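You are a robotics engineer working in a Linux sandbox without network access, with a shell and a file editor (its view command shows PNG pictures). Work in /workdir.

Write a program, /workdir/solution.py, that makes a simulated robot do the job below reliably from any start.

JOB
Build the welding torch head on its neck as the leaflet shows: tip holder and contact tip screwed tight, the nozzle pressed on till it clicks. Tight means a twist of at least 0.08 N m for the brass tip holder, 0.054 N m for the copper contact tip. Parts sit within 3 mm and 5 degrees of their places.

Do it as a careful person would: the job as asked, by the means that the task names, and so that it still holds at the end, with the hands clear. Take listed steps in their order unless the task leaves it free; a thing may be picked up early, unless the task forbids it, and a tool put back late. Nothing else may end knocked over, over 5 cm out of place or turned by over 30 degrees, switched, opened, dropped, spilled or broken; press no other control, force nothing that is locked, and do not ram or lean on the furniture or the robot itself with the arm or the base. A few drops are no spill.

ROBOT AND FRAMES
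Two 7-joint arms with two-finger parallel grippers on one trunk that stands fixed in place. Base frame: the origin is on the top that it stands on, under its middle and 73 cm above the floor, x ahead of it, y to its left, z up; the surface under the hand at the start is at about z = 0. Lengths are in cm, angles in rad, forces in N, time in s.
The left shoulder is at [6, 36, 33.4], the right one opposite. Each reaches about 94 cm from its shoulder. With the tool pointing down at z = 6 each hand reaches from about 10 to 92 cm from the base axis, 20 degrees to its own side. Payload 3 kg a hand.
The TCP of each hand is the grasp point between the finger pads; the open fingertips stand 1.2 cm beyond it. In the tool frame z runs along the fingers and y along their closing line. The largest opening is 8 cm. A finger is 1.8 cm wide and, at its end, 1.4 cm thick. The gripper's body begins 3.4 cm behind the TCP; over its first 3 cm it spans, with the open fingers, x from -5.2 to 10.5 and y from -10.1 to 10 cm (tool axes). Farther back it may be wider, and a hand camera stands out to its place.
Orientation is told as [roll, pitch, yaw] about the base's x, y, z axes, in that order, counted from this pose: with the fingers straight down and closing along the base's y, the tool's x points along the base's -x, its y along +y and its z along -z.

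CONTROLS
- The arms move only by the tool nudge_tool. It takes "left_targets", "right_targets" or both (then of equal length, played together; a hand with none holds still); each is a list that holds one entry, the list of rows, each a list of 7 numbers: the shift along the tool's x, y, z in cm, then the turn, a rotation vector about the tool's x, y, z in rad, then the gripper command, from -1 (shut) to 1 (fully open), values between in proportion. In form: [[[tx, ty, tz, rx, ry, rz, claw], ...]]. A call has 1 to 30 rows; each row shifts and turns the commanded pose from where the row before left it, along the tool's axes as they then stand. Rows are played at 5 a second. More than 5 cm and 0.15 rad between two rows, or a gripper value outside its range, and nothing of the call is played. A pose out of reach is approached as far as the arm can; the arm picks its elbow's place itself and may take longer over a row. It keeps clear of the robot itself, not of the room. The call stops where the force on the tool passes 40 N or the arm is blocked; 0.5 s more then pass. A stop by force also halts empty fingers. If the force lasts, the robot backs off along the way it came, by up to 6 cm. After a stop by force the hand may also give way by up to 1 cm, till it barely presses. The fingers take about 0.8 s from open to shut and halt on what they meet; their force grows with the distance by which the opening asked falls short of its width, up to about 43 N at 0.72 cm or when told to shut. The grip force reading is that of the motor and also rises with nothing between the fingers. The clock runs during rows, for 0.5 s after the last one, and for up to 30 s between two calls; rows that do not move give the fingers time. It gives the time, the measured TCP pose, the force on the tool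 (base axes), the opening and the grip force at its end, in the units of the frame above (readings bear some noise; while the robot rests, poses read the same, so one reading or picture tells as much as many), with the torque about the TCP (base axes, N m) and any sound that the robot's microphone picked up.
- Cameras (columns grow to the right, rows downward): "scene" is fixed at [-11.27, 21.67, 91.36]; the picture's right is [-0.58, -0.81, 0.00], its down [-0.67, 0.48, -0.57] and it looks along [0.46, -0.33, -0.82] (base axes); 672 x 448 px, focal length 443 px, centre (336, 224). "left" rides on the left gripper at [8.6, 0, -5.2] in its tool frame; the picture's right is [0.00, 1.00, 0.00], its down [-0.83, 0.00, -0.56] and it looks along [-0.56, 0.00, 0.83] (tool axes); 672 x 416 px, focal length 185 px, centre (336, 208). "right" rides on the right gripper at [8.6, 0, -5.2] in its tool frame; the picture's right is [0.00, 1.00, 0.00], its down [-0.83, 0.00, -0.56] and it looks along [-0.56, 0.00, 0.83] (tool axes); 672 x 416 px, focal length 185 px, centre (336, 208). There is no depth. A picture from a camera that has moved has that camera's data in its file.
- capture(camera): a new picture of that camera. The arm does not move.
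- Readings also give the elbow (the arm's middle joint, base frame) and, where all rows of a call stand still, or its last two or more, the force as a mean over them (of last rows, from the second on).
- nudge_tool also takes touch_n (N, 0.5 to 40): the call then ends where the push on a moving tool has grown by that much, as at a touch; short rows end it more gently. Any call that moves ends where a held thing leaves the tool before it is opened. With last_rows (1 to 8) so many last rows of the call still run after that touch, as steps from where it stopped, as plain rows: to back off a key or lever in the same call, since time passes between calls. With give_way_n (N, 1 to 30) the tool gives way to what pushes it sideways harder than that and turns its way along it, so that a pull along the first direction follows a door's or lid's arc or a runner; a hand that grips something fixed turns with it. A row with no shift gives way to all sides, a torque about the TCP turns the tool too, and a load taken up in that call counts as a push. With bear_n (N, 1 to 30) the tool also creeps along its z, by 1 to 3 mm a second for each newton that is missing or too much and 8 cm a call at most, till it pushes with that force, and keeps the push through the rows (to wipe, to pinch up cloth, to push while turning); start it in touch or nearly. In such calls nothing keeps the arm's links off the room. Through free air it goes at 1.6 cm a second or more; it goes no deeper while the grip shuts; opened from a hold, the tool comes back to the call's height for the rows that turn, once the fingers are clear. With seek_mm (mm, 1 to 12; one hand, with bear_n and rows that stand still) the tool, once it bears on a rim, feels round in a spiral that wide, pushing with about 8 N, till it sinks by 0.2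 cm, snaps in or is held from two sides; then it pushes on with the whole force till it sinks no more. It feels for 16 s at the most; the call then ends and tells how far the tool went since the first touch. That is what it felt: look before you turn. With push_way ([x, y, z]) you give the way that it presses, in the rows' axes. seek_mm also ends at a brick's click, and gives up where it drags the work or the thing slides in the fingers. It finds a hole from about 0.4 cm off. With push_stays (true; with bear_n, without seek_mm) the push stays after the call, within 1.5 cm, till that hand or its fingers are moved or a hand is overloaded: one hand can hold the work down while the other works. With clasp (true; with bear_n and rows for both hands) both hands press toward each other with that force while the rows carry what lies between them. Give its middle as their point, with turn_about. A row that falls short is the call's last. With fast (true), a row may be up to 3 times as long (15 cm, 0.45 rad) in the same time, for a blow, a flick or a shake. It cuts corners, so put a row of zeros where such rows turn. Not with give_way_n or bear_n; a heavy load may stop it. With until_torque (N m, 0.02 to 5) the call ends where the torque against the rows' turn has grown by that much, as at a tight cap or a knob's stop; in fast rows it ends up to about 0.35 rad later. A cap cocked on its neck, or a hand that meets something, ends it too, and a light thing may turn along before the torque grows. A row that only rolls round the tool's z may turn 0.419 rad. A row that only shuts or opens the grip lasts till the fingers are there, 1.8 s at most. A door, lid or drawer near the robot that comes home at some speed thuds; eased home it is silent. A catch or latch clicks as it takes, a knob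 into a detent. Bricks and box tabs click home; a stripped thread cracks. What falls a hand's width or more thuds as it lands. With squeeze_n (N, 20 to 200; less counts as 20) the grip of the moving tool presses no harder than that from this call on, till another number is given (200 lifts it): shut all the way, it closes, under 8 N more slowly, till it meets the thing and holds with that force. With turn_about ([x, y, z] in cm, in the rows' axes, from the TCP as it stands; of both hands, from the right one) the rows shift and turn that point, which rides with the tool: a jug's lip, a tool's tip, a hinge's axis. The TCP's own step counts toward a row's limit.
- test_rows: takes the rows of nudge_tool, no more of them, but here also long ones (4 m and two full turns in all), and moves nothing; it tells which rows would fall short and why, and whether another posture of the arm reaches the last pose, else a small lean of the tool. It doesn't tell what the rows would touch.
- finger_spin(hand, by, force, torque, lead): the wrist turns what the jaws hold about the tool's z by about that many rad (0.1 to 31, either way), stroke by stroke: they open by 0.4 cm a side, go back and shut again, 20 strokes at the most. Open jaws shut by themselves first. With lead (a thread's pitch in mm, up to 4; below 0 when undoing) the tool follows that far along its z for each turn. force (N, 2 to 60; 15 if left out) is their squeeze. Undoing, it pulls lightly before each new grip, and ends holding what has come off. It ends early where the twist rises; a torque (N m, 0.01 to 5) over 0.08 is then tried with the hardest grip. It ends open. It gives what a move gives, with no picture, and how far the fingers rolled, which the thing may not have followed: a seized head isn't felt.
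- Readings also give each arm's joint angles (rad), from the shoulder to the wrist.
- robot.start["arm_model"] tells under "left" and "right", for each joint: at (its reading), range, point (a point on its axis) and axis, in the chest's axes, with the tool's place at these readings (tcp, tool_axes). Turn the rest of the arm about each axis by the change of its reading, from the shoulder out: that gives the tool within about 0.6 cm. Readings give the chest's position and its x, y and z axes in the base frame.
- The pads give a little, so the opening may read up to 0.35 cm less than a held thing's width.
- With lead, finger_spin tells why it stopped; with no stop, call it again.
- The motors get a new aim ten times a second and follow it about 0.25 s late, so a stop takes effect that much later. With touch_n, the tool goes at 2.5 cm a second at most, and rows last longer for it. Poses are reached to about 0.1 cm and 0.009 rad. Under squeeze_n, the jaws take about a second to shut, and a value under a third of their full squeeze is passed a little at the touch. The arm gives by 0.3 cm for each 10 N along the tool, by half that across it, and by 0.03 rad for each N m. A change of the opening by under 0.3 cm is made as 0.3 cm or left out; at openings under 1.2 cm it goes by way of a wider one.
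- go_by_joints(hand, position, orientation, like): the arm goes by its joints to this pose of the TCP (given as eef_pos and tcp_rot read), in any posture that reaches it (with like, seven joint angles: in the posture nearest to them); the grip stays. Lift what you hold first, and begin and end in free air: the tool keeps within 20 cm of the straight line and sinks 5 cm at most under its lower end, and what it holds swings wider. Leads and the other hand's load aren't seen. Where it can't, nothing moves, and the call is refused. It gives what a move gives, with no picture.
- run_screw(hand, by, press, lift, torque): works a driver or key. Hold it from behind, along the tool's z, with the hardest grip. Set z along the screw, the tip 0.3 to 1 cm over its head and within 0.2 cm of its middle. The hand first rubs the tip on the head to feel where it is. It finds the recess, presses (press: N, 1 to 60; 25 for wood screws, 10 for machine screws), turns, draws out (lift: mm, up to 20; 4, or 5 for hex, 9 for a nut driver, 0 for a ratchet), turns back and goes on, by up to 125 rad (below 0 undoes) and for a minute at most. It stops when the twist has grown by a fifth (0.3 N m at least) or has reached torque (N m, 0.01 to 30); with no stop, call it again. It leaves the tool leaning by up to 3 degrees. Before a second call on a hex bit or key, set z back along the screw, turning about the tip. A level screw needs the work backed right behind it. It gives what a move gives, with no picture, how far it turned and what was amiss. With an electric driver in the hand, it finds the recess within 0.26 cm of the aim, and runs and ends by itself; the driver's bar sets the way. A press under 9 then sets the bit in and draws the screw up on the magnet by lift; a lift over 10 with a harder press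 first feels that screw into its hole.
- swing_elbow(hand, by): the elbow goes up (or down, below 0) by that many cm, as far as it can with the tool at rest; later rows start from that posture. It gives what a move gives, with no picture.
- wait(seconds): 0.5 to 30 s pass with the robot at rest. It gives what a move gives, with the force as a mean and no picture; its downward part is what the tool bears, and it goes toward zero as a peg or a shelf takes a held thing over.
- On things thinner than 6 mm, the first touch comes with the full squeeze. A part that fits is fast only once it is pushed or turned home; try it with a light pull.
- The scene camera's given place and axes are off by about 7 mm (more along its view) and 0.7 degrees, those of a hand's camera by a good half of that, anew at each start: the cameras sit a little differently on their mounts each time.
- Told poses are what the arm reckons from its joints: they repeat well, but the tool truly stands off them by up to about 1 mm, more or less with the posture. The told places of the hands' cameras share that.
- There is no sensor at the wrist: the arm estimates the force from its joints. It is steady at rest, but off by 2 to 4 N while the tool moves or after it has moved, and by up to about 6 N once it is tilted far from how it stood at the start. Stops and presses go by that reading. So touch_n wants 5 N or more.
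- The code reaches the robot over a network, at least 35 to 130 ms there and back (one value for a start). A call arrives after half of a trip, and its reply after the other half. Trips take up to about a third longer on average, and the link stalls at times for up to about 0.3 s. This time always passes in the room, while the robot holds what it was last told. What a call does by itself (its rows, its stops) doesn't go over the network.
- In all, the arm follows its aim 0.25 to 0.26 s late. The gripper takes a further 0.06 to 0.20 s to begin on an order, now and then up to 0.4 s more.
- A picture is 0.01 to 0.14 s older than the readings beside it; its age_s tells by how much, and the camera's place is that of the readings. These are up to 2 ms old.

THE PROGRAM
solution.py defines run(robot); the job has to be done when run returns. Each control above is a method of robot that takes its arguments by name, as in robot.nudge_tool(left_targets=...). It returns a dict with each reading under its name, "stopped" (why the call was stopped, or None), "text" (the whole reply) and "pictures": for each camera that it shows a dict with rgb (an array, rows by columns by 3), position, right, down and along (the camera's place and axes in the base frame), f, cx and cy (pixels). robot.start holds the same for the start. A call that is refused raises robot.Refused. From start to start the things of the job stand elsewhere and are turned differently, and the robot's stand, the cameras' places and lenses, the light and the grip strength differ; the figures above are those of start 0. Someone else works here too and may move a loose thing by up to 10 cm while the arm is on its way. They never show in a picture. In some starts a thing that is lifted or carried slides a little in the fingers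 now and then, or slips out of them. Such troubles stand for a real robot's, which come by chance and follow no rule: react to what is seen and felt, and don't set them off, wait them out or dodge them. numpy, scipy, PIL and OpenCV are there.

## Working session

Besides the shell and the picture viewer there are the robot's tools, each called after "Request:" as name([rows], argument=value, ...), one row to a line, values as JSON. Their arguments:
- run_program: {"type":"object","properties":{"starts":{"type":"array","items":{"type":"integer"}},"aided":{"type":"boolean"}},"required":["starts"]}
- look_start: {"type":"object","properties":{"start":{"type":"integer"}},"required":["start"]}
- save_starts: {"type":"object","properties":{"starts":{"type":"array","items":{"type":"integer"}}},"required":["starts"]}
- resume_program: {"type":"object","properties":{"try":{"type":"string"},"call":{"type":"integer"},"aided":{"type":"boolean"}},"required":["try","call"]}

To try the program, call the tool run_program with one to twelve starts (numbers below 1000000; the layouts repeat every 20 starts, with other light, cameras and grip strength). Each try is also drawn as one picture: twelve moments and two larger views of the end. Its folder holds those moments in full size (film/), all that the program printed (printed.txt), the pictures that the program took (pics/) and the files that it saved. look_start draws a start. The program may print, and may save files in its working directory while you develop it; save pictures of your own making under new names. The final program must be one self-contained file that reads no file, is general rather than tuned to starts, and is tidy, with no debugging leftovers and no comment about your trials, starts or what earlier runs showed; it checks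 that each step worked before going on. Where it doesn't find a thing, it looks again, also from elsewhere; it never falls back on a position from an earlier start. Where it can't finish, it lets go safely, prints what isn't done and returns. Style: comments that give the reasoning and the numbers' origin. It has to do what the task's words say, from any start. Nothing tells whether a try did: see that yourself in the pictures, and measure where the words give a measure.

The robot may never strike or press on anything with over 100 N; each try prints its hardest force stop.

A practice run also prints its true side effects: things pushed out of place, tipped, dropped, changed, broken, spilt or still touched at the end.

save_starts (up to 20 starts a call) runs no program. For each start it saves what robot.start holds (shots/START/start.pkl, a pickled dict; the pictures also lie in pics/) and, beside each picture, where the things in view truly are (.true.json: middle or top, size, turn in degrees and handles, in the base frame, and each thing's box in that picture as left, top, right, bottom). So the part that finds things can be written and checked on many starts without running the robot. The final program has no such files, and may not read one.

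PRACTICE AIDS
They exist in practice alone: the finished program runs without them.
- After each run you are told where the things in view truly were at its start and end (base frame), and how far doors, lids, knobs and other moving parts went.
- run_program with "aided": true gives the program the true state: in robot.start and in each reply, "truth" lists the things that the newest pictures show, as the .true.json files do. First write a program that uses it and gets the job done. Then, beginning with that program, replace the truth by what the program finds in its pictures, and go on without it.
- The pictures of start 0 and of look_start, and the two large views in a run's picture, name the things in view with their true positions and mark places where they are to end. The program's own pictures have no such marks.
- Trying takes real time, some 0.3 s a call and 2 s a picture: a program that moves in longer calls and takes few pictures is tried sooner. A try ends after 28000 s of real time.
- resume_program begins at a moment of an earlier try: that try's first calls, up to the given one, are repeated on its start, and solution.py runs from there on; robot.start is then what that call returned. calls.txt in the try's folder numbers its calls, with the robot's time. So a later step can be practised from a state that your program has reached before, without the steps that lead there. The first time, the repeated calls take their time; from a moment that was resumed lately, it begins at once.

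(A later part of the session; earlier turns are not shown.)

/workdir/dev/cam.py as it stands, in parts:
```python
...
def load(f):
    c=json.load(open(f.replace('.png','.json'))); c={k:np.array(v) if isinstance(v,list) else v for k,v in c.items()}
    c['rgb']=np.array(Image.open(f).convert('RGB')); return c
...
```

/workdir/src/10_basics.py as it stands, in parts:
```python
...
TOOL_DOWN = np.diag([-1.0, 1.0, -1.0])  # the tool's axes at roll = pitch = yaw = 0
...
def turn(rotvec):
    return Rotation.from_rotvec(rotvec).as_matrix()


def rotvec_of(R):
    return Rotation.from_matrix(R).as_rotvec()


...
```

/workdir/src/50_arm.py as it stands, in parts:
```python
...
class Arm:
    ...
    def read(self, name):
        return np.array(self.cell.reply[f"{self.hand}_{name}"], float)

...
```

```bash
cd /workdir; cat runs/027_start10/printed.txt | head; sed -n '28,400p' runs/027_start10/log.txt | cut -c1-230
```

```text
Traceback (most recent call last):
  File "solution.py", line 1589, in run
    try: _run(t)
         ~~~~^^^
  File "solution.py", line 1517, in run
    Cell(robot).build()
#26 go_by l t 41.5 [41.38, 55.39, 41.9] [0.004, -0.011, -0.005] op 7.99 F [-0.4, 1.0, -1.4] 
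#27 go_by l t 44.5 [54.89, 62.12, 37.79] [-0.03, 0.058, -0.084] op 7.99 F [-0.7, 1.6, -2.4] 
#28 go_by r t 47.3 [41.37, -55.36, 41.82] [-0.003, -0.007, 0.0] op 8.01 F [1.8, 0.5, 2.9] 
#29 go_by r t 50.4 [23.97, 10.01, 29.98] [0.004, 0.592, -0.001] op 8.01 F [-0.7, 0.0, -0.3] 
#30 nudge r t 51.9 [24.02, 9.98, 30.02] [-0.007, 0.593, 0.002] op 8.01 F [-0.1, 0.3, 1.4] targets=4 
#31 nudge r t 53.3 [24.02, 9.98, 30.02] [-0.007, 0.593, 0.002] op 1.17 F [-0.1, 0.3, 1.1] targets=1 
#32 capture right ring [34.7, 23.9, 0.6]/0 diffuser [25.8, -3.8, 1.1]/0 holder [24.4, 22.4, 0.7]/90 tip [40.7, 1.9, 0.5]/90 nozzle [13.8, 19.3, 1.2]/90
#33 nudge r t 54.6 [24.02, 9.98, 30.01] [-0.007, 0.593, 0.002] op 3.96 F [0.0, 0.1, 1.4] targets=1 
#34 capture right ring [34.7, 23.9, 0.6]/0 diffuser [25.8, -3.8, 1.1]/0 holder [24.4, 22.4, 0.7]/90 tip [40.7, 1.9, 0.5]/90 nozzle [13.8, 19.3, 1.2]/90
#35 nudge r t 56.0 [24.02, 9.98, 30.01] [-0.007, 0.593, 0.002] op 7.96 F [-0.1, 0.1, 1.0] targets=1 
#36 capture right ring [34.7, 23.9, 0.6]/0 diffuser [25.8, -3.8, 1.1]/0 holder [24.4, 22.4, 0.7]/90 tip [40.7, 1.9, 0.5]/90 nozzle [13.8, 19.3, 1.2]/90
#37 nudge r t 58.9 [40.91, -4.05, 29.88] [0.003, 0.595, 0.002] op 7.96 F [0.6, 0.5, 1.2] targets=11 
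#38 capture right ring [34.7, 23.9, 0.6]/0 diffuser [25.8, -3.8, 1.1]/0 holder [24.4, 22.4, 0.7]/90 tip [40.7, 1.9, 0.5]/90 nozzle [13.8, 19.3, 1.2]/90
  = calibrate [-0.054, 0.144, 0.111, 0.002, -0.0, -0.007] 1.00
#39 go_by r t 63.1 [23.96, 10.01, 29.99] [-0.005, 0.595, -0.003] op 7.96 F [1.2, 0.9, 1.3] 
#40 nudge r t 64.5 [24.0, 9.99, 29.99] [0.005, 0.593, 0.002] op 7.96 F [0.7, 2.5, 1.4] targets=4 
#41 nudge r t 65.3 [24.0, 9.99, 29.99] [0.007, 0.593, 0.002] op 7.96 F [0.7, 2.6, 1.3] targets=1 
#42 capture right ring [34.7, 23.9, 0.6]/0 diffuser [25.8, -3.8, 1.1]/0 holder [24.4, 22.4, 0.7]/90 tip [40.7, 1.9, 0.5]/90 nozzle [13.8, 19.3, 1.2]/90
#43 nudge r t 68.3 [41.06, -4.0, 30.06] [0.0, 0.595, 0.0] op 7.96 F [2.3, 1.8, 0.7] targets=11 
#44 capture right ring [34.7, 23.9, 0.6]/0 diffuser [25.8, -3.8, 1.1]/0 holder [24.4, 22.4, 0.7]/90 tip [40.7, 1.9, 0.5]/90 nozzle [13.8, 19.3, 1.2]/90
#45 nudge r t 70.7 [37.99, -15.98, 30.0] [-0.004, -0.003, 0.004] op 7.96 F [1.7, 0.7, 0.6] targets=8 
#46 capture right ring [34.7, 23.9, 0.6]/0 diffuser [25.8, -3.8, 1.1]/0 holder [24.4, 22.4, 0.7]/90 tip [40.7, 1.9, 0.5]/90 nozzle [13.8, 19.3, 1.2]/90
  = locate ['ring@[34.66 24.05  0.5 ]/[-0.03 -0.01  1.  ]', 'holder@[24.35 22.5   0.68]/[0.55 0.83 0.  ]', 'diffuser@[25.7  -3.78  1.15]/[-0.    0.01  1.  ]', 'tip@[40.63  1.84  0.43]/[-0.04 -0.96  0.27]', 'nozzle@[13.69 19.52  1.
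>> measure_neck (, right)
#47 go_by r t 102.7 [36.95, 12.06, 20.99] [-0.004, 0.004, 0.503] op 7.96 F [0.5, -1.2, 0.8] 
#48 nudge r t 104.6 [36.94, 11.96, 13.06] [0.005, 0.001, 0.501] op 7.96 F [0.6, 2.7, 1.4] targets=6 
#49 nudge r t 105.4 [36.94, 11.96, 13.07] [0.005, 0.001, 0.501] op 7.96 F [0.4, 2.9, 1.4] targets=1 
#50 nudge r t 108.8 [36.91, 11.98, 12.93] [0.004, -0.001, -0.705] op 7.96 F [1.5, -0.6, 1.5] targets=14 
#51 capture right ring [34.7, 23.9, 0.6]/0 diffuser [25.8, -3.8, 1.1]/0 holder [24.4, 22.4, 0.7]/90 tip [40.7, 1.9, 0.5]/90 nozzle [13.8, 19.3, 1.2]/90
#52 nudge r t 114.4 [36.95, 11.96, 12.9] [-0.004, -0.002, 1.7] op 7.96 F [0.6, 1.3, 2.0] targets=24 
#53 capture right ring [34.7, 23.9, 0.6]/0 diffuser [25.8, -3.8, 1.1]/0 holder [24.4, 22.4, 0.7]/90 tip [40.7, 1.9, 0.5]/90 nozzle [13.8, 19.3, 1.2]/90
#54 nudge r t 117.9 [36.94, 11.99, 13.03] [0.0, -0.002, 0.501] op 7.96 F [2.3, 2.0, 1.4] targets=14 
#55 capture right ring [34.7, 23.9, 0.6]/0 diffuser [25.8, -3.8, 1.1]/0 holder [24.4, 22.4, 0.7]/90 tip [40.7, 1.9, 0.5]/90 nozzle [13.8, 19.3, 1.2]/90
  = neck right [36.978, 12.009, 7.91]
>> measure_neck (, left)
#56 nudge r t 120.0 [36.98, 11.96, 20.97] [0.0, -0.002, 0.501] op 7.96 F [0.8, 0.1, 1.7] targets=6 
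#57 go_by r t 123.3 [41.31, -55.37, 41.81] [-0.005, -0.01, 0.001] op 7.96 F [-0.6, 0.1, 0.5] 
#58 go_by r t 126.1 [54.92, -62.11, 37.76] [0.033, 0.052, 0.085] op 7.96 F [-0.8, 2.5, 3.8] 
#59 go_by l t 128.9 [41.36, 55.26, 41.78] [0.009, -0.009, -0.005] op 7.99 F [1.1, 1.7, -2.8] 
#60 go_by l t 131.7 [36.94, 12.01, 20.99] [0.002, 0.001, -0.497] op 7.99 F [0.6, 2.3, 1.0] 
#61 nudge l t 133.5 [36.87, 12.03, 13.01] [-0.004, 0.0, -0.503] op 7.99 F [-1.1, 2.8, -1.0] targets=6 
#62 nudge l t 134.3 [36.88, 12.03, 13.02] [-0.004, 0.0, -0.503] op 7.99 F [-1.1, 3.2, -1.0] targets=1 
#63 nudge l t 137.5 [37.01, 11.95, 13.02] [0.0, 0.0, -1.701] op 7.99 F [-0.7, 1.9, -1.8] targets=13 
#64 capture left ring [34.7, 23.9, 0.6]/0 diffuser [25.8, -3.8, 1.1]/0 holder [24.4, 22.4, 0.7]/90 tip [40.7, 1.9, 0.5]/90 nozzle [13.8, 19.3, 1.2]/90
#65 nudge l t 143.1 [36.97, 11.89, 12.98] [0.0, -0.005, 0.7] op 7.99 F [0.6, 2.1, 0.0] targets=24 
#66 capture left ring [34.7, 23.9, 0.6]/0 diffuser [25.8, -3.8, 1.1]/0 holder [24.4, 22.4, 0.7]/90 tip [40.7, 1.9, 0.5]/90 nozzle [13.8, 19.3, 1.2]/90
#67 nudge l t 146.6 [36.98, 12.04, 13.0] [-0.005, 0.0, -0.501] op 7.99 F [-1.7, 3.0, -0.9] targets=14 
#68 capture left ring [34.7, 23.9, 0.6]/0 diffuser [25.8, -3.8, 1.1]/0 holder [24.4, 22.4, 0.7]/90 tip [40.7, 1.9, 0.5]/90 nozzle [13.8, 19.3, 1.2]/90
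  = neck left [36.994, 12.059, 7.814]
>> fit (, insulator ring)
>> inspect (, insulator ring)
#69 nudge l t 148.7 [36.93, 12.02, 21.04] [-0.005, 0.0, -0.501] op 7.99 F [0.0, 1.4, -1.9] targets=6 
#70 go_by l t 151.5 [41.36, 55.36, 41.84] [0.005, -0.014, 0.0] op 7.99 F [0.1, 2.6, -1.9] 
#71 go_by l t 154.3 [55.01, 62.11, 37.75] [-0.03, 0.056, -0.084] op 7.99 F [-1.6, 1.0, -2.3] 
#72 go_by r t 157.1 [41.37, -55.33, 41.77] [-0.005, -0.009, -0.003] op 7.96 F [1.5, 1.7, 0.9] 
#73 go_by_joints REFUSED [33.7 24.  21. ] it found no way there; nothing moved
#74 go_by_joints REFUSED [33.7 24.  21. ] it found no way there; nothing moved
#75 go_by r t 161.2 [33.57, 24.1, 34.99] [-0.005, -0.005, -0.004] op 7.96 F [0.0, -1.0, -0.1] 
#76 nudge r t 164.4 [33.62, 24.2, 5.46] [0.005, 0.007, 0.004] op 7.96 F [-0.4, 0.9, 2.1] targets=13 
#77 nudge r t 165.2 [33.62, 24.2, 5.47] [0.005, 0.007, 0.004] op 7.96 F [-0.3, 1.1, 2.0] targets=1 
#78 capture right ring [34.7, 23.9, 0.6]/0 diffuser [25.8, -3.8, 1.1]/0 holder [24.4, 22.4, 0.7]/90 tip [40.7, 1.9, 0.5]/90 nozzle [13.8, 19.3, 1.2]/90
#79 nudge r t 167.8 [33.54, 24.11, 21.04] [0.005, 0.007, 0.004] op 7.96 F [0.2, -0.7, 1.8] targets=9 
#80 go_by r t 174.7 [34.66, 25.06, 20.95] [0.002, -0.003, -1.573] op 7.96 F [1.2, 0.7, 2.3] 
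#81 nudge r t 177.2 [34.64, 25.09, 5.54] [0.002, 0.003, -1.567] op 7.96 F [2.6, -0.2, 1.1] targets=9 
#82 nudge r t 178.0 [34.63, 25.09, 5.53] [0.002, 0.002, -1.567] op 7.96 F [2.4, -0.1, 1.0] targets=1 
#83 capture right ring [34.7, 23.9, 0.6]/0 diffuser [25.8, -3.8, 1.1]/0 holder [24.4, 22.4, 0.7]/90 tip [40.7, 1.9, 0.5]/90 nozzle [13.8, 19.3, 1.2]/90
  = shows (v83, ring@[34.69 24.    0.6 ]/[ 0.01 -0.    1.  ]) -> True 0.0s
  = settle (ring@[34.69 24.    0.6 ]/[ 0.01 -0.    1.  ], (v78, v83)) -> ring@[34.69 24.    0.59]/[ 0. -0.  1.] 0.1s
>> straddle (, insulator ring, (v78, v83))
  = choose_grasp (, ring@[34.69 24.    0.59]/[ 0. -0.  1.]) -> (right, fit p[34.69 24.    1.34] rpy[ 0.  0. 75.] op3.3 c-1.50) 0.4s
#84 nudge r t 181.4 [34.77, 25.08, 21.01] [0.002, 0.002, -1.567] op 7.96 F [1.6, -0.4, 0.2] targets=9 
#85 go_by r t 186.5 [34.68, 24.02, 21.0] [0.002, 0.003, 1.314] op 7.96 F [-0.4, 0.5, 1.0] 
#86 nudge r t 189.0 [34.67, 24.02, 4.83] [-0.003, -0.003, 1.305] op 7.96 F [1.6, 1.1, 0.3] targets=9 
#87 nudge r t 190.2 [34.67, 24.02, 4.82] [-0.003, -0.003, 1.305] op 3.3 F [1.6, 1.1, 0.1] targets=1 
#88 capture right ring [34.7, 23.9, 0.6]/0 diffuser [25.8, -3.8, 1.1]/0 holder [24.4, 22.4, 0.7]/90 tip [40.7, 1.9, 0.5]/90 nozzle [13.8, 19.3, 1.2]/90
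  = shows (v88, ring@[34.69 24.    0.59]/[ 0. -0.  1.]) -> True 0.0s
  = settle (ring@[34.69 24.    0.59]/[ 0. -0.  1.], (v78, v83, v88)) -> ring@[34.68 24.    0.59]/[0. 0. 1.] 0.1s
#89 nudge r t 191.9 [34.72, 24.02, 4.41] [-0.003, -0.003, 1.305] op 3.3 F [2.1, 0.8, 1.2] targets=4 
#90 nudge r t 195.1 [34.74, 24.04, 1.28] [0.004, 0.002, 1.311] op 3.3 F [0.5, 0.0, 2.8] targets=13 touch_n=7.0 
#91 capture right ring [34.7, 23.9, 0.6]/0 diffuser [25.8, -3.8, 1.1]/0 holder [24.4, 22.4, 0.7]/90 tip [40.7, 1.9, 0.5]/90 nozzle [13.8, 19.3, 1.2]/90
  = shows (v91, ring@[34.68 24.    0.59]/[0. 0. 1.]) -> True 0.0s
  = settle (ring@[34.68 24.    0.59]/[0. 0. 1.], (v78, v83, v88, v91)) -> ring@[34.68 24.    0.58]/[0. 0. 1.] 0.2s
#92 nudge r t 196.9 [34.73, 23.94, 1.36] [0.004, 0.002, 1.311] op 3.3 F [1.5, 2.2, 1.1] targets=4 
#93 nudge r t 198.3 [34.72, 23.94, 1.36] [0.004, 0.002, 1.311] op 1.85 F [1.8, 2.1, 1.1] targets=1 squeeze=25 
#94 nudge r t 200.9 [34.65, 23.91, 21.04] [0.004, 0.002, 1.311] op 1.85 F [-0.4, 1.3, 1.5] targets=10 
>> put_on (, right)
#95 go_by r t 202.8 [36.96, 11.97, 21.02] [0.0, 0.0, 0.501] op 1.87 F [1.1, 1.6, 2.2] 
#96 nudge r t 204.6 [36.87, 12.04, 12.26] [-0.002, 0.003, 0.501] op 1.87 F [0.2, 1.3, 2.4] targets=6 
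#97 capture right ring [36.9, 12.0, 11.5]/0 diffuser [25.8, -3.8, 1.1]/0 holder [24.4, 22.4, 0.7]/90 tip [40.7, 1.9, 0.5]/90 nozzle [13.8, 19.3, 1.2]/90
  = refit_held (ring@[36.91 12.06 11.48]/[-0.  0.  1.], v97, [36.87 12.04 12.26], [[-0.88 -0.48 -0.  ] [-0.48  0.88 -0.  ] [ 0.   -0.   -1.  ]) -> ring@[36.91 12.06 11.48]/[-0.  0.  1.] 0.0s
#98 nudge r t 206.2 [37.0, 11.91, 11.03] [-0.002, 0.003, 0.501] op 1.87 F [-0.6, 1.0, 1.8] targets=4 
#99 nudge r t 207.6 [36.9, 12.06, 11.12] [-0.002, 0.003, 0.501] op 1.87 F [0.6, 1.3, 0.8] targets=4 
#100 nudge r t 210.6 [36.92, 11.98, 8.36] [0.002, 0.0, 0.496] op 1.87 F [0.6, 2.1, 3.4] targets=13 touch_n=7.0 stopped in row 12 (right hand): the force on the tool changed by as much as was asked; the commanded pose now lies on t
#101 nudge r t 212.0 [36.93, 11.98, 8.35] [0.002, 0.0, 0.496] op 3.45 F [0.7, 1.9, 2.6] targets=1 
#102 nudge r t 213.4 [36.94, 11.93, 10.17] [0.002, 0.0, 0.496] op 3.45 F [1.3, 1.1, 2.2] targets=4 
#103 nudge r t 214.8 [36.95, 12.03, 10.17] [0.002, 0.0, 0.496] op 3.45 F [0.5, -0.2, 0.6] targets=4 
#104 nudge r t 216.1 [36.95, 12.03, 10.17] [0.002, 0.0, 0.496] op 5.96 F [0.5, -0.1, 0.8] targets=1 
#105 capture right ring [37.0, 12.0, 7.6]/0 diffuser [25.8, -3.8, 1.1]/0 holder [24.4, 22.4, 0.7]/90 tip [40.7, 1.9, 0.5]/90 nozzle [13.8, 19.3, 1.2]/90
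  = height_on_neck (ring@[36.98 12.01  7.51]/[0. 0. 1.], v105) -> 0.148 0.1s
>> fit (, tip holder)
>> inspect (, tip holder)
#106 nudge r t 218.3 [36.94, 12.08, 21.0] [0.002, 0.0, 0.496] op 5.96 F [-1.5, -0.1, 1.8] targets=7 
#107 go_by r t 219.7 [23.74, 21.66, 21.0] [-0.005, 0.0, 0.986] op 5.96 F [0.8, 0.8, -0.3] 
#108 nudge r t 222.1 [23.79, 21.7, 5.7] [0.007, 0.0, 0.983] op 5.96 F [-0.3, 0.1, 0.9] targets=9 
#109 nudge r t 223.3 [23.79, 21.7, 5.7] [0.007, 0.0, 0.983] op 7.96 F [-0.4, -0.1, 1.0] targets=1 
#110 capture right ring [37.0, 12.0, 7.6]/0 diffuser [25.8, -3.8, 1.1]/0 holder [24.4, 22.4, 0.7]/90 tip [40.7, 1.9, 0.5]/90 nozzle [13.8, 19.3, 1.2]/90
#111 nudge r t 226.0 [23.77, 21.73, 20.94] [0.007, 0.0, 0.985] op 7.96 F [-0.5, 2.3, 2.1] targets=9 
#112 go_by r t 231.1 [24.93, 23.3, 20.99] [0.002, 0.0, -2.155] op 7.96 F [0.6, 1.5, 0.4] 
#113 nudge r t 233.6 [24.89, 23.36, 5.74] [0.002, 0.002, -2.157] op 7.96 F [0.3, -0.2, 2.1] targets=9 
#114 nudge r t 234.4 [24.89, 23.36, 5.74] [0.002, 0.002, -2.157] op 7.96 F [0.3, -0.2, 2.0] targets=1 
#115 capture right ring [37.0, 12.0, 7.6]/0 diffuser [25.8, -3.8, 1.1]/0 holder [24.4, 22.4, 0.7]/90 tip [40.7, 1.9, 0.5]/90 nozzle [13.8, 19.3, 1.2]/90
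  = shows (v115, holder@[24.42 22.48  0.69]/[0.56 0.83 0.06]) -> True 0.0s
  = wide_bore_votes (holder@[24.42 22.48  0.7 ]/[0.58 0.82 0.  ], (v110, v115)) -> -0.136 0.0s
  = settle (holder@[24.42 22.48  0.69]/[0.56 0.83 0.06], (v110, v115)) -> holder@[24.42 22.48  0.7 ]/[-0.58 -0.82 -0.  ] 0.1s
>> straddle (, tip holder, (v110, v115))
  = choose_grasp (, holder@[24.42 22.48  0.7 ]/[-0.58 -0.82 -0.  ]) -> (right, pass p[24.95 23.23  1.33] rpy[   0.    0. -125.] op3.0 c-1.50) 0.0s
#116 nudge r t 236.5 [24.89, 23.24, 4.77] [-0.007, -0.004, -2.187] op 7.96 F [0.8, 1.0, 1.5] targets=4 
#117 nudge r t 238.9 [24.9, 23.24, 4.77] [-0.007, -0.004, -2.187] op 3.17 F [0.7, 1.0, 1.3] targets=1 
#118 capture right ring [37.0, 12.0, 7.6]/0 diffuser [25.8, -3.8, 1.1]/0 holder [24.4, 22.4, 0.7]/90 tip [40.7, 1.9, 0.5]/90 nozzle [13.8, 19.3, 1.2]/90
  = shows (v118, holder@[24.42 22.48  0.7 ]/[-0.58 -0.82 -0.  ]) -> True 0.0s
  = wide_bore_votes (holder@[24.37 22.44  0.67]/[-0.57 -0.82 -0.  ], (v110, v115, v118)) -> 0.218 0.0s
  = settle (holder@[24.42 22.48  0.7 ]/[-0.58 -0.82 -0.  ], (v110, v115, v118)) -> holder@[24.37 22.44  0.67]/[-0.57 -0.82 -0.  ] 0.1s
#119 nudge r t 240.6 [24.91, 23.23, 4.32] [0.002, 0.001, -2.187] op 3.17 F [-0.2, 0.9, 1.5] targets=4 
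#120 nudge r t 243.6 [24.91, 23.26, 1.34] [0.002, 0.0, -2.178] op 3.17 F [2.3, 0.2, 1.6] targets=12 touch_n=7.0 
#121 capture right ring [37.0, 12.0, 7.6]/0 diffuser [25.8, -3.8, 1.1]/0 holder [24.4, 22.4, 0.7]/90 tip [40.7, 1.9, 0.5]/90 nozzle [13.8, 19.3, 1.2]/90
  = shows (v121, holder@[24.37 22.44  0.67]/[-0.57 -0.82 -0.  ]) -> True 0.0s
  = wide_bore_votes (holder@[24.36 22.44  0.66]/[-0.57 -0.82 -0.  ], (v110, v115, v118, v121)) -> 0.429 0.0s
  = settle (holder@[24.37 22.44  0.67]/[-0.57 -0.82 -0.  ], (v110, v115, v118, v121)) -> holder@[24.36 22.44  0.66]/[-0.57 -0.82 -0.  ] 0.2s
#122 nudge r t 245.4 [24.91, 23.14, 1.32] [0.002, 0.0, -2.178] op 3.17 F [1.5, 0.6, 1.3] targets=4 
#123 nudge r t 247.0 [24.9, 23.14, 1.31] [0.002, 0.0, -2.177] op 1.32 F [-1.0, 3.0, 2.3] targets=1 squeeze=25 
#124 nudge r t 249.6 [24.97, 23.11, 21.0] [0.002, 0.0, -2.177] op 1.32 F [0.0, 2.1, -1.3] targets=10 
>> hand_over (, right)
#125 go_by r t 253.0 [36.07, 0.06, 22.01] [0.0, -0.782, 1.571] op 1.32 F [1.1, 1.7, 0.7] 
#126 nudge r t 254.4 [35.92, -0.06, 21.96] [-0.002, -0.791, 1.573] op 1.32 F [1.6, 2.1, 1.9] targets=4 
#127 capture right ring [37.0, 12.0, 7.6]/0 diffuser [25.8, -3.8, 1.1]/0 holder [35.9, 0.9, 22.1]/45 tip [40.7, 1.9, 0.5]/90 nozzle [13.8, 19.3, 1.2]/90
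  = refit_held (holder@[35.92  1.03 22.12]/[-0.    0.7   0.71], v127, [35.92 -0.06 21.96], [[ 0.   -1.    0.  ] [-0.7  -0.    0.71] [-0.71 -0.   -0.7 ]) -> holder@[35.92  1.03 22.12]/[-0.    0.7   0.71] 0.0s
#128 nudge l t 255.8 [54.97, 62.1, 37.73] [-0.03, 0.056, -0.084] op 3.45 F [0.9, 1.1, -1.9] targets=1 
#129 go_by l t 258.6 [41.4, 55.3, 41.84] [0.007, -0.007, -0.003] op 3.45 F [0.9, 2.8, -0.2] 
#130 go_by l t 261.3 [35.89, 4.09, 29.51] [0.007, -0.783, -1.574] op 3.45 F [1.3, 3.9, 0.4] 
#131 nudge l t 262.7 [35.92, 4.12, 29.52] [-0.007, -0.773, -1.564] op 3.45 F [0.7, 4.8, -0.1] targets=4 
#132 capture left ring [37.0, 12.0, 7.6]/0 diffuser [25.8, -3.8, 1.1]/0 holder [35.9, 0.9, 22.1]/45 tip [40.7, 1.9, 0.5]/90 nozzle [13.8, 19.3, 1.2]/90
  = wide_bore_votes (holder@[35.91  1.04 22.12]/[-0.    0.72  0.7 ], (v132)) -> 0.056 0.0s
#133 nudge l t 264.6 [35.93, 4.2, 25.14] [0.002, -0.801, -1.571] op 3.45 F [1.1, 2.8, -0.1] targets=5 
#134 capture left ring [37.0, 12.0, 7.6]/0 diffuser [25.8, -3.8, 1.1]/0 holder [35.9, 0.9, 22.1]/45 tip [40.7, 1.9, 0.5]/90 nozzle [13.8, 19.3, 1.2]/90
  = wide_bore_votes (holder@[35.9   0.91 22.06]/[-0.    0.71  0.7 ], (v132, v134)) -> 0.125 0.0s
#135 nudge l t 266.4 [35.87, 1.96, 23.09] [0.002, -0.801, -1.572] op 3.45 F [1.0, 3.2, -0.1] targets=5 
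#136 capture left ring [37.0, 12.0, 7.6]/0 diffuser [25.8, -3.8, 1.1]/0 holder [35.9, 0.9, 22.1]/45 tip [40.7, 1.9, 0.5]/90 nozzle [13.8, 19.3, 1.2]/90
  = wide_bore_votes (holder@[35.91  0.87 22.06]/[-0.01  0.71  0.7 ], (v132, v134, v136)) -> 0.239 0.0s
#137 nudge l t 268.1 [35.91, 1.83, 23.01] [0.016, -0.793, -1.581] op 3.43 F [0.6, 2.5, 0.3] targets=4 
#138 nudge l t 269.9 [35.9, 1.85, 23.01] [0.016, -0.793, -1.581] op 1.3 F [0.4, 2.5, 0.5] targets=1 squeeze=25 
#139 nudge r t 270.9 [35.92, -0.07, 21.95] [-0.002, -0.791, 1.574] op 2.9 F [0.7, 3.8, 3.6] targets=1 
#140 nudge r t 272.7 [35.94, -5.05, 26.87] [-0.002, -0.791, 1.573] op 2.9 F [-0.1, 2.5, 0.7] targets=6 
#141 go_by r t 276.0 [41.35, -55.36, 41.84] [-0.007, -0.01, -0.003] op 2.9 F [0.9, 0.5, 3.1] 
#142 go_by r t 278.9 [54.9, -62.16, 37.75] [0.033, 0.055, 0.086] op 2.9 F [0.8, 1.7, 2.7] 
>> put_on (, left)
#143 go_by l t 282.8 [36.99, 12.05, 20.98] [0.0, 0.003, -0.499] op 1.3 F [-1.9, -0.3, 0.3] 
#144 nudge l t 284.6 [37.06, 12.04, 13.5] [0.0, 0.003, -0.501] op 1.3 F [-0.4, 2.4, -0.5] targets=6 
#145 capture left ring [37.0, 12.0, 7.6]/0 diffuser [25.8, -3.8, 1.1]/0 holder [37.0, 12.0, 12.3]/1 tip [40.7, 1.9, 0.5]/90 nozzle [13.8, 19.3, 1.2]/90
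  = refit_held (holder@[37.05 12.04 12.15]/[ 0. -0.  1.], v145, [37.06 12.04 13.5 ], [[-0.88  0.48 -0.  ] [ 0.48  0.88  0.  ] [ 0.    0.   -1.  ]) -> holder@[37.05 12.04 12.15]/[ 0. -0.  1.] 0.0s
#146 nudge l t 286.2 [36.93, 12.08, 12.29] [0.0, 0.003, -0.501] op 1.3 F [1.3, 1.1, 0.3] targets=4 
#147 nudge l t 287.6 [37.02, 12.07, 12.29] [0.0, 0.003, -0.501] op 1.3 F [0.1, 2.3, 0.3] targets=4 
#148 nudge l t 289.3 [37.04, 12.03, 11.28] [0.0, 0.002, -0.501] op 1.3 F [-0.3, 2.7, 0.5] targets=7 touch_n=7.0 stopped in row 6 (left hand): the force on the tool changed by as much as was asked; the commanded pose now lies on th
#149 nudge l t 290.5 [37.04, 12.03, 11.27] [0.0, 0.002, -0.501] op 2.9 F [-0.1, 2.9, 0.5] targets=1 
#150 nudge l t 292.0 [36.99, 12.06, 13.33] [0.0, 0.002, -0.501] op 2.9 F [-2.6, 2.3, -0.3] targets=4 
#151 nudge l t 293.4 [36.98, 12.08, 13.15] [0.0, 0.002, -0.501] op 2.9 F [-1.1, 1.9, 0.1] targets=4 
#152 nudge l t 294.6 [36.98, 12.08, 13.15] [0.0, 0.002, -0.501] op 6.01 F [-1.2, 1.5, 0.2] targets=1 
#153 capture left ring [37.0, 12.0, 7.6]/0 diffuser [25.8, -3.8, 1.1]/0 holder [37.0, 12.0, 10.0]/0 tip [40.7, 1.9, 0.5]/90 nozzle [13.8, 19.3, 1.2]/90
  = height_on_neck (holder@[36.99 12.06  9.31]/[0. 0. 1.], v153) -> 0.640 0.1s
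>> screw (, left, tip holder, 0.640)
#154 nudge l t 296.4 [37.0, 12.06, 13.52] [0.0, 0.002, -0.501] op 6.01 F [0.5, 2.7, -1.0] targets=4 
#155 nudge l t 298.4 [37.0, 12.06, 13.51] [0.0, 0.002, -0.501] op 2.4 F [0.2, 2.9, -0.8] targets=1 
#156 nudge l t 299.8 [37.0, 12.06, 13.51] [0.0, 0.002, -0.501] op 2.4 F [0.4, 2.9, -0.8] targets=4 
#157 nudge l t 302.6 [37.02, 12.02, 11.1] [0.004, -0.005, -0.501] op 2.4 F [-0.3, 2.6, -0.7] targets=11 touch_n=7.0 
#158 finge l t 364.4 [37.0, 12.05, 10.76] [0.007, -0.002, 2.466] op 2.2 F [-0.7, 1.9, 0.7] by=31 force=22 torque=0.12 lead=1.25  fingers rolled: 19.024 strokes: 7
#159 finge l t 408.9 [36.97, 11.99, 10.58] [-0.011, -0.003, -1.747] op 2.22 F [-1.5, 1.2, -1.6] by=31 force=22 torque=0.12 lead=1.25 the twist at the wrist rose to the torque asked for fingers rolled: 8.308 strokes: 5
#160 finge l t 413.1 [36.96, 11.99, 10.56] [-0.004, -0.003, -1.834] op 1.72 F [-1.8, 1.6, -0.9] by=1.0 force=30 torque=0.16 lead=1.25 the force on the tool passed its limit at 40 N (the readings are from after the stop); the comma
#161 nudge l t 414.1 [36.96, 11.99, 10.56] [-0.004, -0.003, -1.834] op 3.3 F [-2.0, 1.6, -0.8] targets=1  stops so far: 1, the hardest at 40 N
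#162 nudge l t 415.5 [36.96, 11.99, 13.3] [-0.004, -0.003, -1.834] op 3.3 F [0.1, 1.1, -1.9] targets=4  stops so far: 1, the hardest at 40 N
#163 nudge l t 417.3 [36.95, 12.03, 21.02] [-0.004, -0.003, -1.834] op 3.3 F [-0.2, 1.8, -0.7] targets=6  stops so far: 1, the hardest at 40 N
#164 go_by l t 420.1 [37.0, 12.06, 20.98] [0.002, 0.0, -0.497] op 3.3 F [-1.0, 2.0, -0.1]  stops so far: 1, the hardest at 40 N
#165 nudge l t 422.0 [36.93, 12.03, 13.13] [0.002, 0.0, -0.499] op 3.3 F [-1.0, 3.2, 0.4] targets=6  stops so far: 1, the hardest at 40 N
#166 nudge l t 423.2 [36.94, 12.03, 13.13] [0.002, 0.0, -0.499] op 6.01 F [-1.0, 3.3, 0.4] targets=1  stops so far: 1, the hardest at 40 N
#167 capture left ring [37.0, 12.0, 7.6]/0 diffuser [25.8, -3.8, 1.1]/0 holder [37.0, 12.0, 9.5]/0 tip [40.7, 1.9, 0.5]/90 nozzle [13.8, 19.3, 1.2]/90
  = height_on_neck (holder@[36.99 12.06  9.31]/[0. 0. 1.], v167) -> -0.048 0.1s
>> fit (, gas diffuser)
>> inspect (, gas diffuser)
#168 nudge l t 425.2 [36.99, 12.1, 21.0] [0.002, 0.0, -0.499] op 6.01 F [-1.4, 2.2, 0.1] targets=6  stops so far: 1, the hardest at 40 N
#169 go_by l t 427.4 [24.67, -3.76, 20.96] [0.005, -0.002, -0.002] op 6.01 F [0.7, 2.5, -2.0]  stops so far: 1, the hardest at 40 N
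#170 nudge l t 429.6 [24.68, -3.88, 6.21] [-0.003, 0.002, -0.002] op 6.01 F [-1.6, 1.3, 0.3] targets=8  stops so far: 1, the hardest at 40 N
#171 nudge l t 430.6 [24.68, -3.88, 6.22] [-0.003, 0.002, -0.002] op 8.01 F [-1.3, 1.1, 0.2] targets=1  stops so far: 1, the hardest at 40 N
#172 capture left ring [37.0, 12.0, 7.6]/0 diffuser [25.8, -3.8, 1.1]/0 holder [37.0, 12.0, 9.5]/0 tip [40.7, 1.9, 0.5]/90 nozzle [13.8, 19.3, 1.2]/90
#173 nudge l t 433.0 [24.69, -3.84, 21.03] [-0.003, 0.002, -0.002] op 8.01 F [-1.7, 2.0, -1.0] targets=8  stops so far: 1, the hardest at 40 N
#174 go_by l t 438.1 [26.68, -3.8, 20.97] [0.004, 0.0, 3.14] op 8.01 F [-0.8, 2.1, -1.1]  stops so far: 1, the hardest at 40 N
#175 nudge l t 440.4 [26.73, -3.73, 6.19] [0.0, -0.002, 3.142] op 8.01 F [-1.6, 3.0, 0.0] targets=8  stops so far: 1, the hardest at 40 N
#176 nudge l t 441.2 [26.73, -3.73, 6.2] [0.0, -0.002, 3.142] op 8.01 F [-1.7, 3.2, 0.0] targets=1  stops so far: 1, the hardest at 40 N
#177 capture left ring [37.0, 12.0, 7.6]/0 diffuser [25.8, -3.8, 1.1]/0 holder [37.0, 12.0, 9.5]/0 tip [40.7, 1.9, 0.5]/90 nozzle [13.8, 19.3, 1.2]/90
  = shows (v177, diffuser@[25.78 -3.75  1.07]/[-0.01  0.    1.  ]) -> True 0.0s
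  = settle (diffuser@[25.78 -3.75  1.07]/[-0.01  0.    1.  ], (v172, v177)) -> diffuser@[25.77 -3.75  1.09]/[0. 0. 1.] 0.1s
>> straddle (, gas diffuser, (v172, v177))
  = choose_grasp (, diffuser@[25.77 -3.75  1.09]/[0. 0. 1.]) -> (right, fit p[25.77 -3.75  1.99] rpy[-0.  0. 60.] op3.3 c-1.50) 0.5s
#178 nudge l t 444.3 [26.64, -3.71, 21.04] [-0.007, 0.0, 3.142] op 8.01 F [-0.7, 2.0, -2.3] targets=8  stops so far: 1, the hardest at 40 N
#179 go_by l t 447.8 [41.39, 55.4, 41.85] [0.007, -0.012, 0.005] op 8.01 F [0.0, 1.6, 0.0]  stops so far: 1, the hardest at 40 N
#180 go_by l t 450.6 [54.97, 62.11, 37.75] [-0.028, 0.059, -0.085] op 8.01 F [-1.7, 1.6, -1.7]  stops so far: 1, the hardest at 40 N
#181 go_by r t 453.4 [41.37, -55.32, 41.86] [-0.005, -0.012, -0.005] op 2.9 F [1.0, 0.4, 2.9]  stops so far: 1, the hardest at 40 N
#182 go_by r t 456.7 [25.77, -3.78, 21.01] [0.0, -0.002, 1.044] op 2.9 F [0.9, -0.3, 2.9]  stops so far: 1, the hardest at 40 N
#183 nudge r t 459.2 [25.77, -3.75, 5.46] [0.002, 0.004, 1.054] op 2.9 F [0.7, 0.9, 2.0] targets=9  stops so far: 1, the hardest at 40 N
#184 nudge r t 460.2 [25.77, -3.75, 5.46] [0.002, 0.004, 1.054] op 3.3 F [0.8, 1.1, 1.8] targets=1  stops so far: 1, the hardest at 40 N
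#185 capture right ring [37.0, 12.0, 7.6]/0 diffuser [25.8, -3.8, 1.1]/0 holder [37.0, 12.0, 9.5]/0 tip [40.7, 1.9, 0.5]/90 nozzle [13.8, 19.3, 1.2]/90
  = shows (v185, diffuser@[25.77 -3.75  1.09]/[0. 0. 1.]) -> True 0.0s
  = settle (diffuser@[25.77 -3.75  1.09]/[0. 0. 1.], (v172, v177, v185)) -> diffuser@[25.75 -3.75  1.07]/[ 0. -0.  1.] 0.1s
#186 nudge r t 461.8 [25.79, -3.74, 5.01] [-0.007, 0.0, 1.046] op 3.3 F [0.7, 2.9, 1.3] targets=4  stops so far: 1, the hardest at 40 N
#187 nudge r t 465.0 [25.78, -3.74, 2.08] [0.002, -0.002, 1.044] op 3.3 F [2.5, 1.0, 2.1] targets=13 touch_n=7.0  stops so far: 1, the hardest at 40 N
#188 capture right ring [37.0, 12.0, 7.6]/0 diffuser [25.8, -3.8, 1.1]/0 holder [37.0, 12.0, 9.5]/0 tip [40.7, 1.9, 0.5]/90 nozzle [13.8, 19.3, 1.2]/90
  = shows (v188, diffuser@[25.75 -3.75  1.07]/[ 0. -0.  1.]) -> True 0.0s
  = settle (diffuser@[25.75 -3.75  1.07]/[ 0. -0.  1.], (v172, v177, v185, v188)) -> diffuser@[25.77 -3.74  1.09]/[ 0. -0.  1.] 0.1s
#189 nudge r t 466.7 [25.77, -3.75, 1.99] [0.002, -0.002, 1.044] op 3.3 F [-0.6, 1.4, 2.9] targets=4  stops so far: 1, the hardest at 40 N
#190 nudge r t 468.4 [25.77, -3.75, 1.97] [0.002, -0.002, 1.045] op 1.83 F [-0.6, 2.0, 1.2] targets=1 squeeze=25  stops so far: 1, the hardest at 40 N
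#191 nudge r t 471.0 [25.78, -3.67, 20.96] [0.002, -0.002, 1.045] op 1.83 F [-0.3, 0.7, 1.5] targets=10  stops so far: 1, the hardest at 40 N
>> put_on (, right)
#192 go_by r t 472.9 [36.97, 12.02, 20.98] [0.002, -0.005, 0.498] op 1.83 F [1.3, 1.0, 0.9]  stops so far: 1, the hardest at 40 N
#193 nudge r t 474.7 [37.0, 11.89, 14.74] [-0.002, 0.0, 0.499] op 1.83 F [0.9, 0.7, 2.8] targets=6  stops so far: 1, the hardest at 40 N
#194 capture right ring [37.0, 12.0, 7.6]/0 diffuser [37.0, 11.8, 13.9]/0 holder [37.0, 12.0, 9.5]/0 tip [40.7, 1.9, 0.5]/90 nozzle [13.8, 19.3, 1.2]/90
  = refit_held (diffuser@[37.   11.89 13.84]/[0. 0. 1.], v194, [37.   11.89 14.74], [[-0.88 -0.48  0.  ] [-0.48  0.88 -0.  ] [ 0.   -0.   -1.  ]) -> diffuser@[37.   11.89 13.84]/[0. 0. 1.] 0.0s
#195 nudge r t 476.2 [36.9, 12.03, 13.51] [-0.002, 0.0, 0.499] op 1.83 F [1.1, 1.4, 1.5] targets=4  stops so far: 1, the hardest at 40 N
#196 nudge r t 477.6 [37.0, 12.03, 13.51] [-0.002, 0.0, 0.499] op 1.83 F [-1.6, 0.4, 0.6] targets=4  stops so far: 1, the hardest at 40 N
#197 nudge r t 481.1 [37.03, 12.07, 10.16] [0.004, -0.005, 0.508] op 1.83 F [0.0, -0.3, 6.1] targets=14 touch_n=7.0  stops so far: 1, the hardest at 40 N
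#198 nudge r t 482.5 [37.03, 12.07, 10.15] [0.004, -0.003, 0.508] op 3.43 F [1.0, 0.4, 1.1] targets=1  stops so far: 1, the hardest at 40 N
#199 nudge r t 483.9 [37.01, 12.07, 12.14] [0.004, -0.003, 0.508] op 3.43 F [0.7, 1.9, -1.1] targets=4  stops so far: 1, the hardest at 40 N
#200 nudge r t 485.3 [37.01, 11.99, 12.27] [0.004, -0.004, 0.499] op 3.43 F [-1.0, 1.3, -0.3] targets=4  stops so far: 1, the hardest at 40 N
#201 nudge r t 486.4 [37.01, 12.0, 12.27] [-0.003, 0.0, 0.499] op 6.03 F [0.1, 0.7, 0.3] targets=1  stops so far: 1, the hardest at 40 N
#202 capture right ring [37.0, 12.0, 7.6]/0 diffuser [37.0, 12.0, 9.3]/0 holder [37.0, 12.0, 9.5]/0 tip [40.7, 1.9, 0.5]/90 nozzle [13.8, 19.3, 1.2]/90
  = height_on_neck (diffuser@[36.98 12.01  9.21]/[0. 0. 1.], v202) -> 0.248 0.1s
>> screw (, right, gas diffuser, 0.248)
```

```bash
cd /workdir; cat > dev/t18.py <<'E'
exec(open('/workdir/dev/lib.py').read())
st,rec=pickle.load(open('runs/027_start10/rec.pkl','rb'))
cmd={}; E=[]; last=st
def pose(r,h): return np.array(r[h+'_eef_pos']),Rotation.from_euler('xyz',r[h+'_tcp_rot']).as_matrix()@TOOL_DOWN
for i,(n,k,r) in enumerate(rec):
    if isinstance(r,tuple) or n=='capture': continue
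    if n=='go_by_joints':
        h=k['hand']; cmd[h]=(np.array(k['position']),Rotation.from_euler('xyz',k['orientation']).as_matrix()@TOOL_DOWN)
    elif n=='nudge_tool':
        h='left' if 'left_targets' in k else 'right'
        if h not in cmd: continue
        p,R=cmd[h]
        for row in k[h+'_targets'][0]: p=p+R@row[:3]; R=R@turn(row[3:6])
        cmd[h]=(p,R)
        if r['stopped']: cmd[h]=pose(r,h); print(i+1,r['stopped']); continue
    else: cmd.pop(k['hand'],None); continue
    p,R=pose(r,h)
    if 46<i<126: print(i+1,n[:2],(p-cmd[h][0]).round(2),rotvec_of(R@cmd[h][1].T).round(3),end=' | ' if i%2 else '\n')
E
python3 dev/t18.py; grep -A0 -E "truth|spin" runs/014_start10/log.txt runs/021_start10/log.txt | cut -d: -f2- | sed -E "s/'t': [0-9.]+, //; s/the twist at the wrist rose to the torque asked for/T/; s/'force': [0-9]+, //; s/, 'lead': -?[0-9.]+//" | grep -v "^--" | paste - - | cut -c1-200
```

```text
48 nu [ 0.   -0.02  0.05] [-0.002  0.005  0.004] | 49 nu [ 0.   -0.02  0.06] [-0.002  0.005  0.004]
50 nu [-0.03 -0.03 -0.01] [ 0.001  0.002 -0.001] | 52 nu [-0.01 -0.07 -0.11] [ 0.003 -0.002 -0.001] | 54 nu [-0.01 -0.08 -0.08] [ 0.004 -0.004  0.   ] | 56 nu [-0.   -0.14 -0.11] [ 0.004 -0.004  0.   ] | 57 go [-0.06 -0.03 -0.02] [0.001 0.    0.001]
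58 go [-0.    0.02 -0.01] [ 0.001 -0.002  0.001] | 59 go [-0.04 -0.05 -0.05] [ 0.004  0.001 -0.005]
60 go [ 0.    0.01 -0.01] [ 0.002 -0.     0.003] | 61 nu [-0.06  0.06 -0.  ] [-0.001  0.002 -0.   ]
62 nu [-0.05  0.06  0.01] [-0.001  0.002 -0.   ] | 63 nu [0.02 0.02 0.03] [-0.001  0.002 -0.001]
65 nu [ 0.05 -0.09  0.01] [ 0.002 -0.002 -0.001]
67 nu [ 0.09 -0.05  0.01] [-0.002  0.    -0.002]
69 nu [ 0.05 -0.05  0.05] [-0.002  0.    -0.002]
70 go [-0.04  0.05  0.01] [-0.    -0.004  0.   ] | 71 go [ 0.06  0.02 -0.02] [0.003 0.001 0.001]
72 go [ 0.    0.01 -0.06] [ 0.001  0.001 -0.003] | 75 go [-0.09  0.05 -0.01] [-0.005 -0.005 -0.004]
76 nu [ 0.01  0.05 -0.05] [-0.     0.002 -0.   ] | 77 nu [ 0.01  0.05 -0.04] [-0.     0.002 -0.   ]
79 nu [-0.04 -0.04  0.  ] [-0.     0.002 -0.   ]
80 go [-0.    0.01 -0.05] [-0.003 -0.002 -0.002] | 81 nu [ 0.    0.01 -0.01] [ 0.    -0.004  0.002]
82 nu [-0.01  0.01 -0.02] [-0.001 -0.004  0.002] | 84 nu [ 0.07  0.01 -0.01] [-0.001 -0.004  0.002] | 85 go [-0.01  0.02  0.  ] [-0.002  0.003  0.005]
86 nu [-0.07  0.   -0.01] [-0.    -0.001  0.001] | 87 nu [-0.07  0.   -0.02] [-0.    -0.001  0.001]
89 nu [-0.02  0.02  0.04] [ 0.002 -0.005 -0.003]
90 nu [ 0.06  0.07 -0.02] [ 0.001 -0.    -0.001] | 92 nu [ 0.1   0.02 -0.01] [0.    0.004 0.001] | 93 nu [ 0.09  0.02 -0.01] [0.    0.004 0.001]
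94 nu [ 0.1  -0.01  0.03] [0.    0.004 0.001] | 95 go [ 0.02 -0.02  0.02] [ 0.001 -0.002  0.001]
96 nu [-0.04  0.04 -0.01] [-0.001 -0.002  0.002] | 98 nu [ 0.02 -0.04 -0.06] [-0.004 -0.002  0.003] | 99 nu [-0.02  0.03 -0.03] [-0.006 -0.002  0.004]
100 stopped in row 12 (right hand): the force on the tool changed by as much as was asked; the commanded pose now lies on the row's line, as far along as the tool got
101 nu [ 0.01  0.   -0.01] [0. 0. 0.]
102 nu [ 0.02 -0.05 -0.04] [0. 0. 0.] | 103 nu [-0.01 -0.03  0.02] [ 0.002  0.001 -0.004]
104 nu [-0.01 -0.03  0.02] [ 0.002  0.001 -0.004] | 106 nu [-0.01  0.    0.02] [ 0.002  0.001 -0.004] | 107 go [-0.06 -0.    0.  ] [-0.003 -0.004  0.   ]
108 nu [-0.01 -0.01  0.02] [ 0.001  0.002 -0.002] | 109 nu [-0.01 -0.01  0.02] [ 0.001  0.002 -0.002]
111 nu [-0.    0.01 -0.04] [ 0.001  0.002 -0.   ]
112 go [ 0.02 -0.03 -0.01] [-0.001 -0.002  0.001] | 113 nu [ 0.03 -0.02  0.05] [-0.001 -0.004  0.   ]
114 nu [ 0.03 -0.02  0.05] [-0.001 -0.004  0.   ] | 116 nu [-0.02 -0.01 -0.01] [0.    0.004 0.001] | 117 nu [-0.01 -0.01 -0.01] [0.    0.004 0.001]
119 nu [-0.    0.02 -0.02] [-0.     0.001 -0.005]
120 nu [-0.    0.09 -0.01] [-0.001 -0.    -0.001] | 122 nu [ 0.03  0.02 -0.02] [-0.002 -0.002 -0.005] | 123 nu [ 0.02  0.02 -0.03] [-0.002 -0.002 -0.004]
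124 nu [ 0.05  0.04 -0.03] [-0.002 -0.002 -0.004] | 125 go [0.07 0.06 0.01] [-0.003 -0.     0.   ]
126 nu [-0.01 -0.   -0.03] [ 0.002 -0.001  0.001] | 148 stopped in row 6 (left hand): the force on the tool changed by as much as was asked; the commanded pose now lies on the row's line, as far along as the tool got
spin {'by': 1.5, 'torque': 0.1} {'stopped': 'T', 'fingers rolled': 0.14, 'strokes': 2}	  truth holder ([37.0, 12.0, 9.5], -37.0, 0)
spin {'by': 1.5, 'torque': 0.12} {'stopped': 'T', 'fingers rolled': 0.035, 'strokes': 2}	  truth holder ([37.0, 12.0, 9.5], -40.0, 0)
spin {'by': 1.5, 'torque': 0.16} {'stopped': 'T', 'fingers rolled': 0.035, 'strokes': 2}	  truth holder ([37.0, 12.0, 9.5], -38.0, 0)
spin {'by': 1.5, 'torque': 0.2} {'stopped': None, 'fingers rolled': 1.501, 'strokes': 2}	  truth holder ([37.0, 12.0, 9.5], -40.0, 0)
spin {'by': 1.5, 'torque': 0.25} {'stopped': None, 'fingers rolled': 1.501, 'strokes': 2}	  truth holder ([37.0, 12.0, 9.5], -40.0, 0)
spin {'by': 1.5, 'torque': 0.3} {'stopped': 'the force on the tool passed its limit at 40 N (the readings are from after the stop); the commanded pose is now the measured one', 'stops so far': '1, the
spin {'by': 1.5, 'torque': 0.4} {'stopped': None, 'stops so far': '1, the hardest at 40 N', 'fingers rolled': 1.501, 'strokes': 2}	  truth holder ([37.0, 12.0, 9.5], -40.0, 0)
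spin {'by': 1.5, 'torque': 0.6} {'stopped': None, 'stops so far': '1, the hardest at 40 N', 'fingers rolled': 1.501, 'strokes': 2}	  truth holder ([37.0, 12.0, 9.5], -40.0, 0)
spin {'by': -0.6, 'torque': 0.03} {'stopped': 'T', 'fingers rolled': 0.0, 'strokes': 2}	  truth contact tip ([37.0, 12.0, 11.7], -12.0, 0)
spin {'by': -0.6, 'torque': 0.045} {'stopped': 'T', 'fingers rolled': 0.0, 'strokes': 2}	  truth contact tip ([37.0, 12.0, 11.7], -11.0, 0)
spin {'by': -0.6, 'torque': 0.06} {'stopped': None, 'fingers rolled': -0.593, 'strokes': 1}	  truth contact tip ([37.0, 12.0, 11.7], 24.0, 0)
spin {'by': 1.5, 'torque': 0.08} {'stopped': 'T', 'fingers rolled': 0.559, 'strokes': 2}	  truth contact tip ([37.0, 12.0, 11.7], -13.0, 0)
spin {'by': 1.5, 'torque': 0.1} {'stopped': 'T', 'fingers rolled': 0.035, 'strokes': 2}	  truth contact tip ([37.0, 12.0, 11.7], -17.0, 0)
spin {'by': 1.5, 'torque': 0.13} {'stopped': 'T', 'fingers rolled': 0.035, 'strokes': 2}	  truth contact tip ([37.0, 12.0, 11.7], -19.0, 0)
spin {'by': 1.5, 'torque': 0.16} {'stopped': None, 'fingers rolled': 1.501, 'strokes': 2}	  truth contact tip ([37.0, 12.0, 11.7], -20.0, 0)
spin {'by': 1.5, 'torque': 0.2} {'stopped': None, 'fingers rolled': 1.501, 'strokes': 3}	  truth contact tip ([37.0, 12.0, 11.7], -20.0, 0)
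spin {'by': 1.5, 'torque': 0.25} {'stopped': None, 'fingers rolled': 1.501, 'strokes': 2}	  truth contact tip ([37.0, 12.0, 11.7], -20.0, 0)
spin {'by': 1.5, 'torque': 0.3} {'stopped': None, 'fingers rolled': 1.501, 'strokes': 2}	  truth contact tip ([37.0, 12.0, 11.7], -20.0, 0)
```

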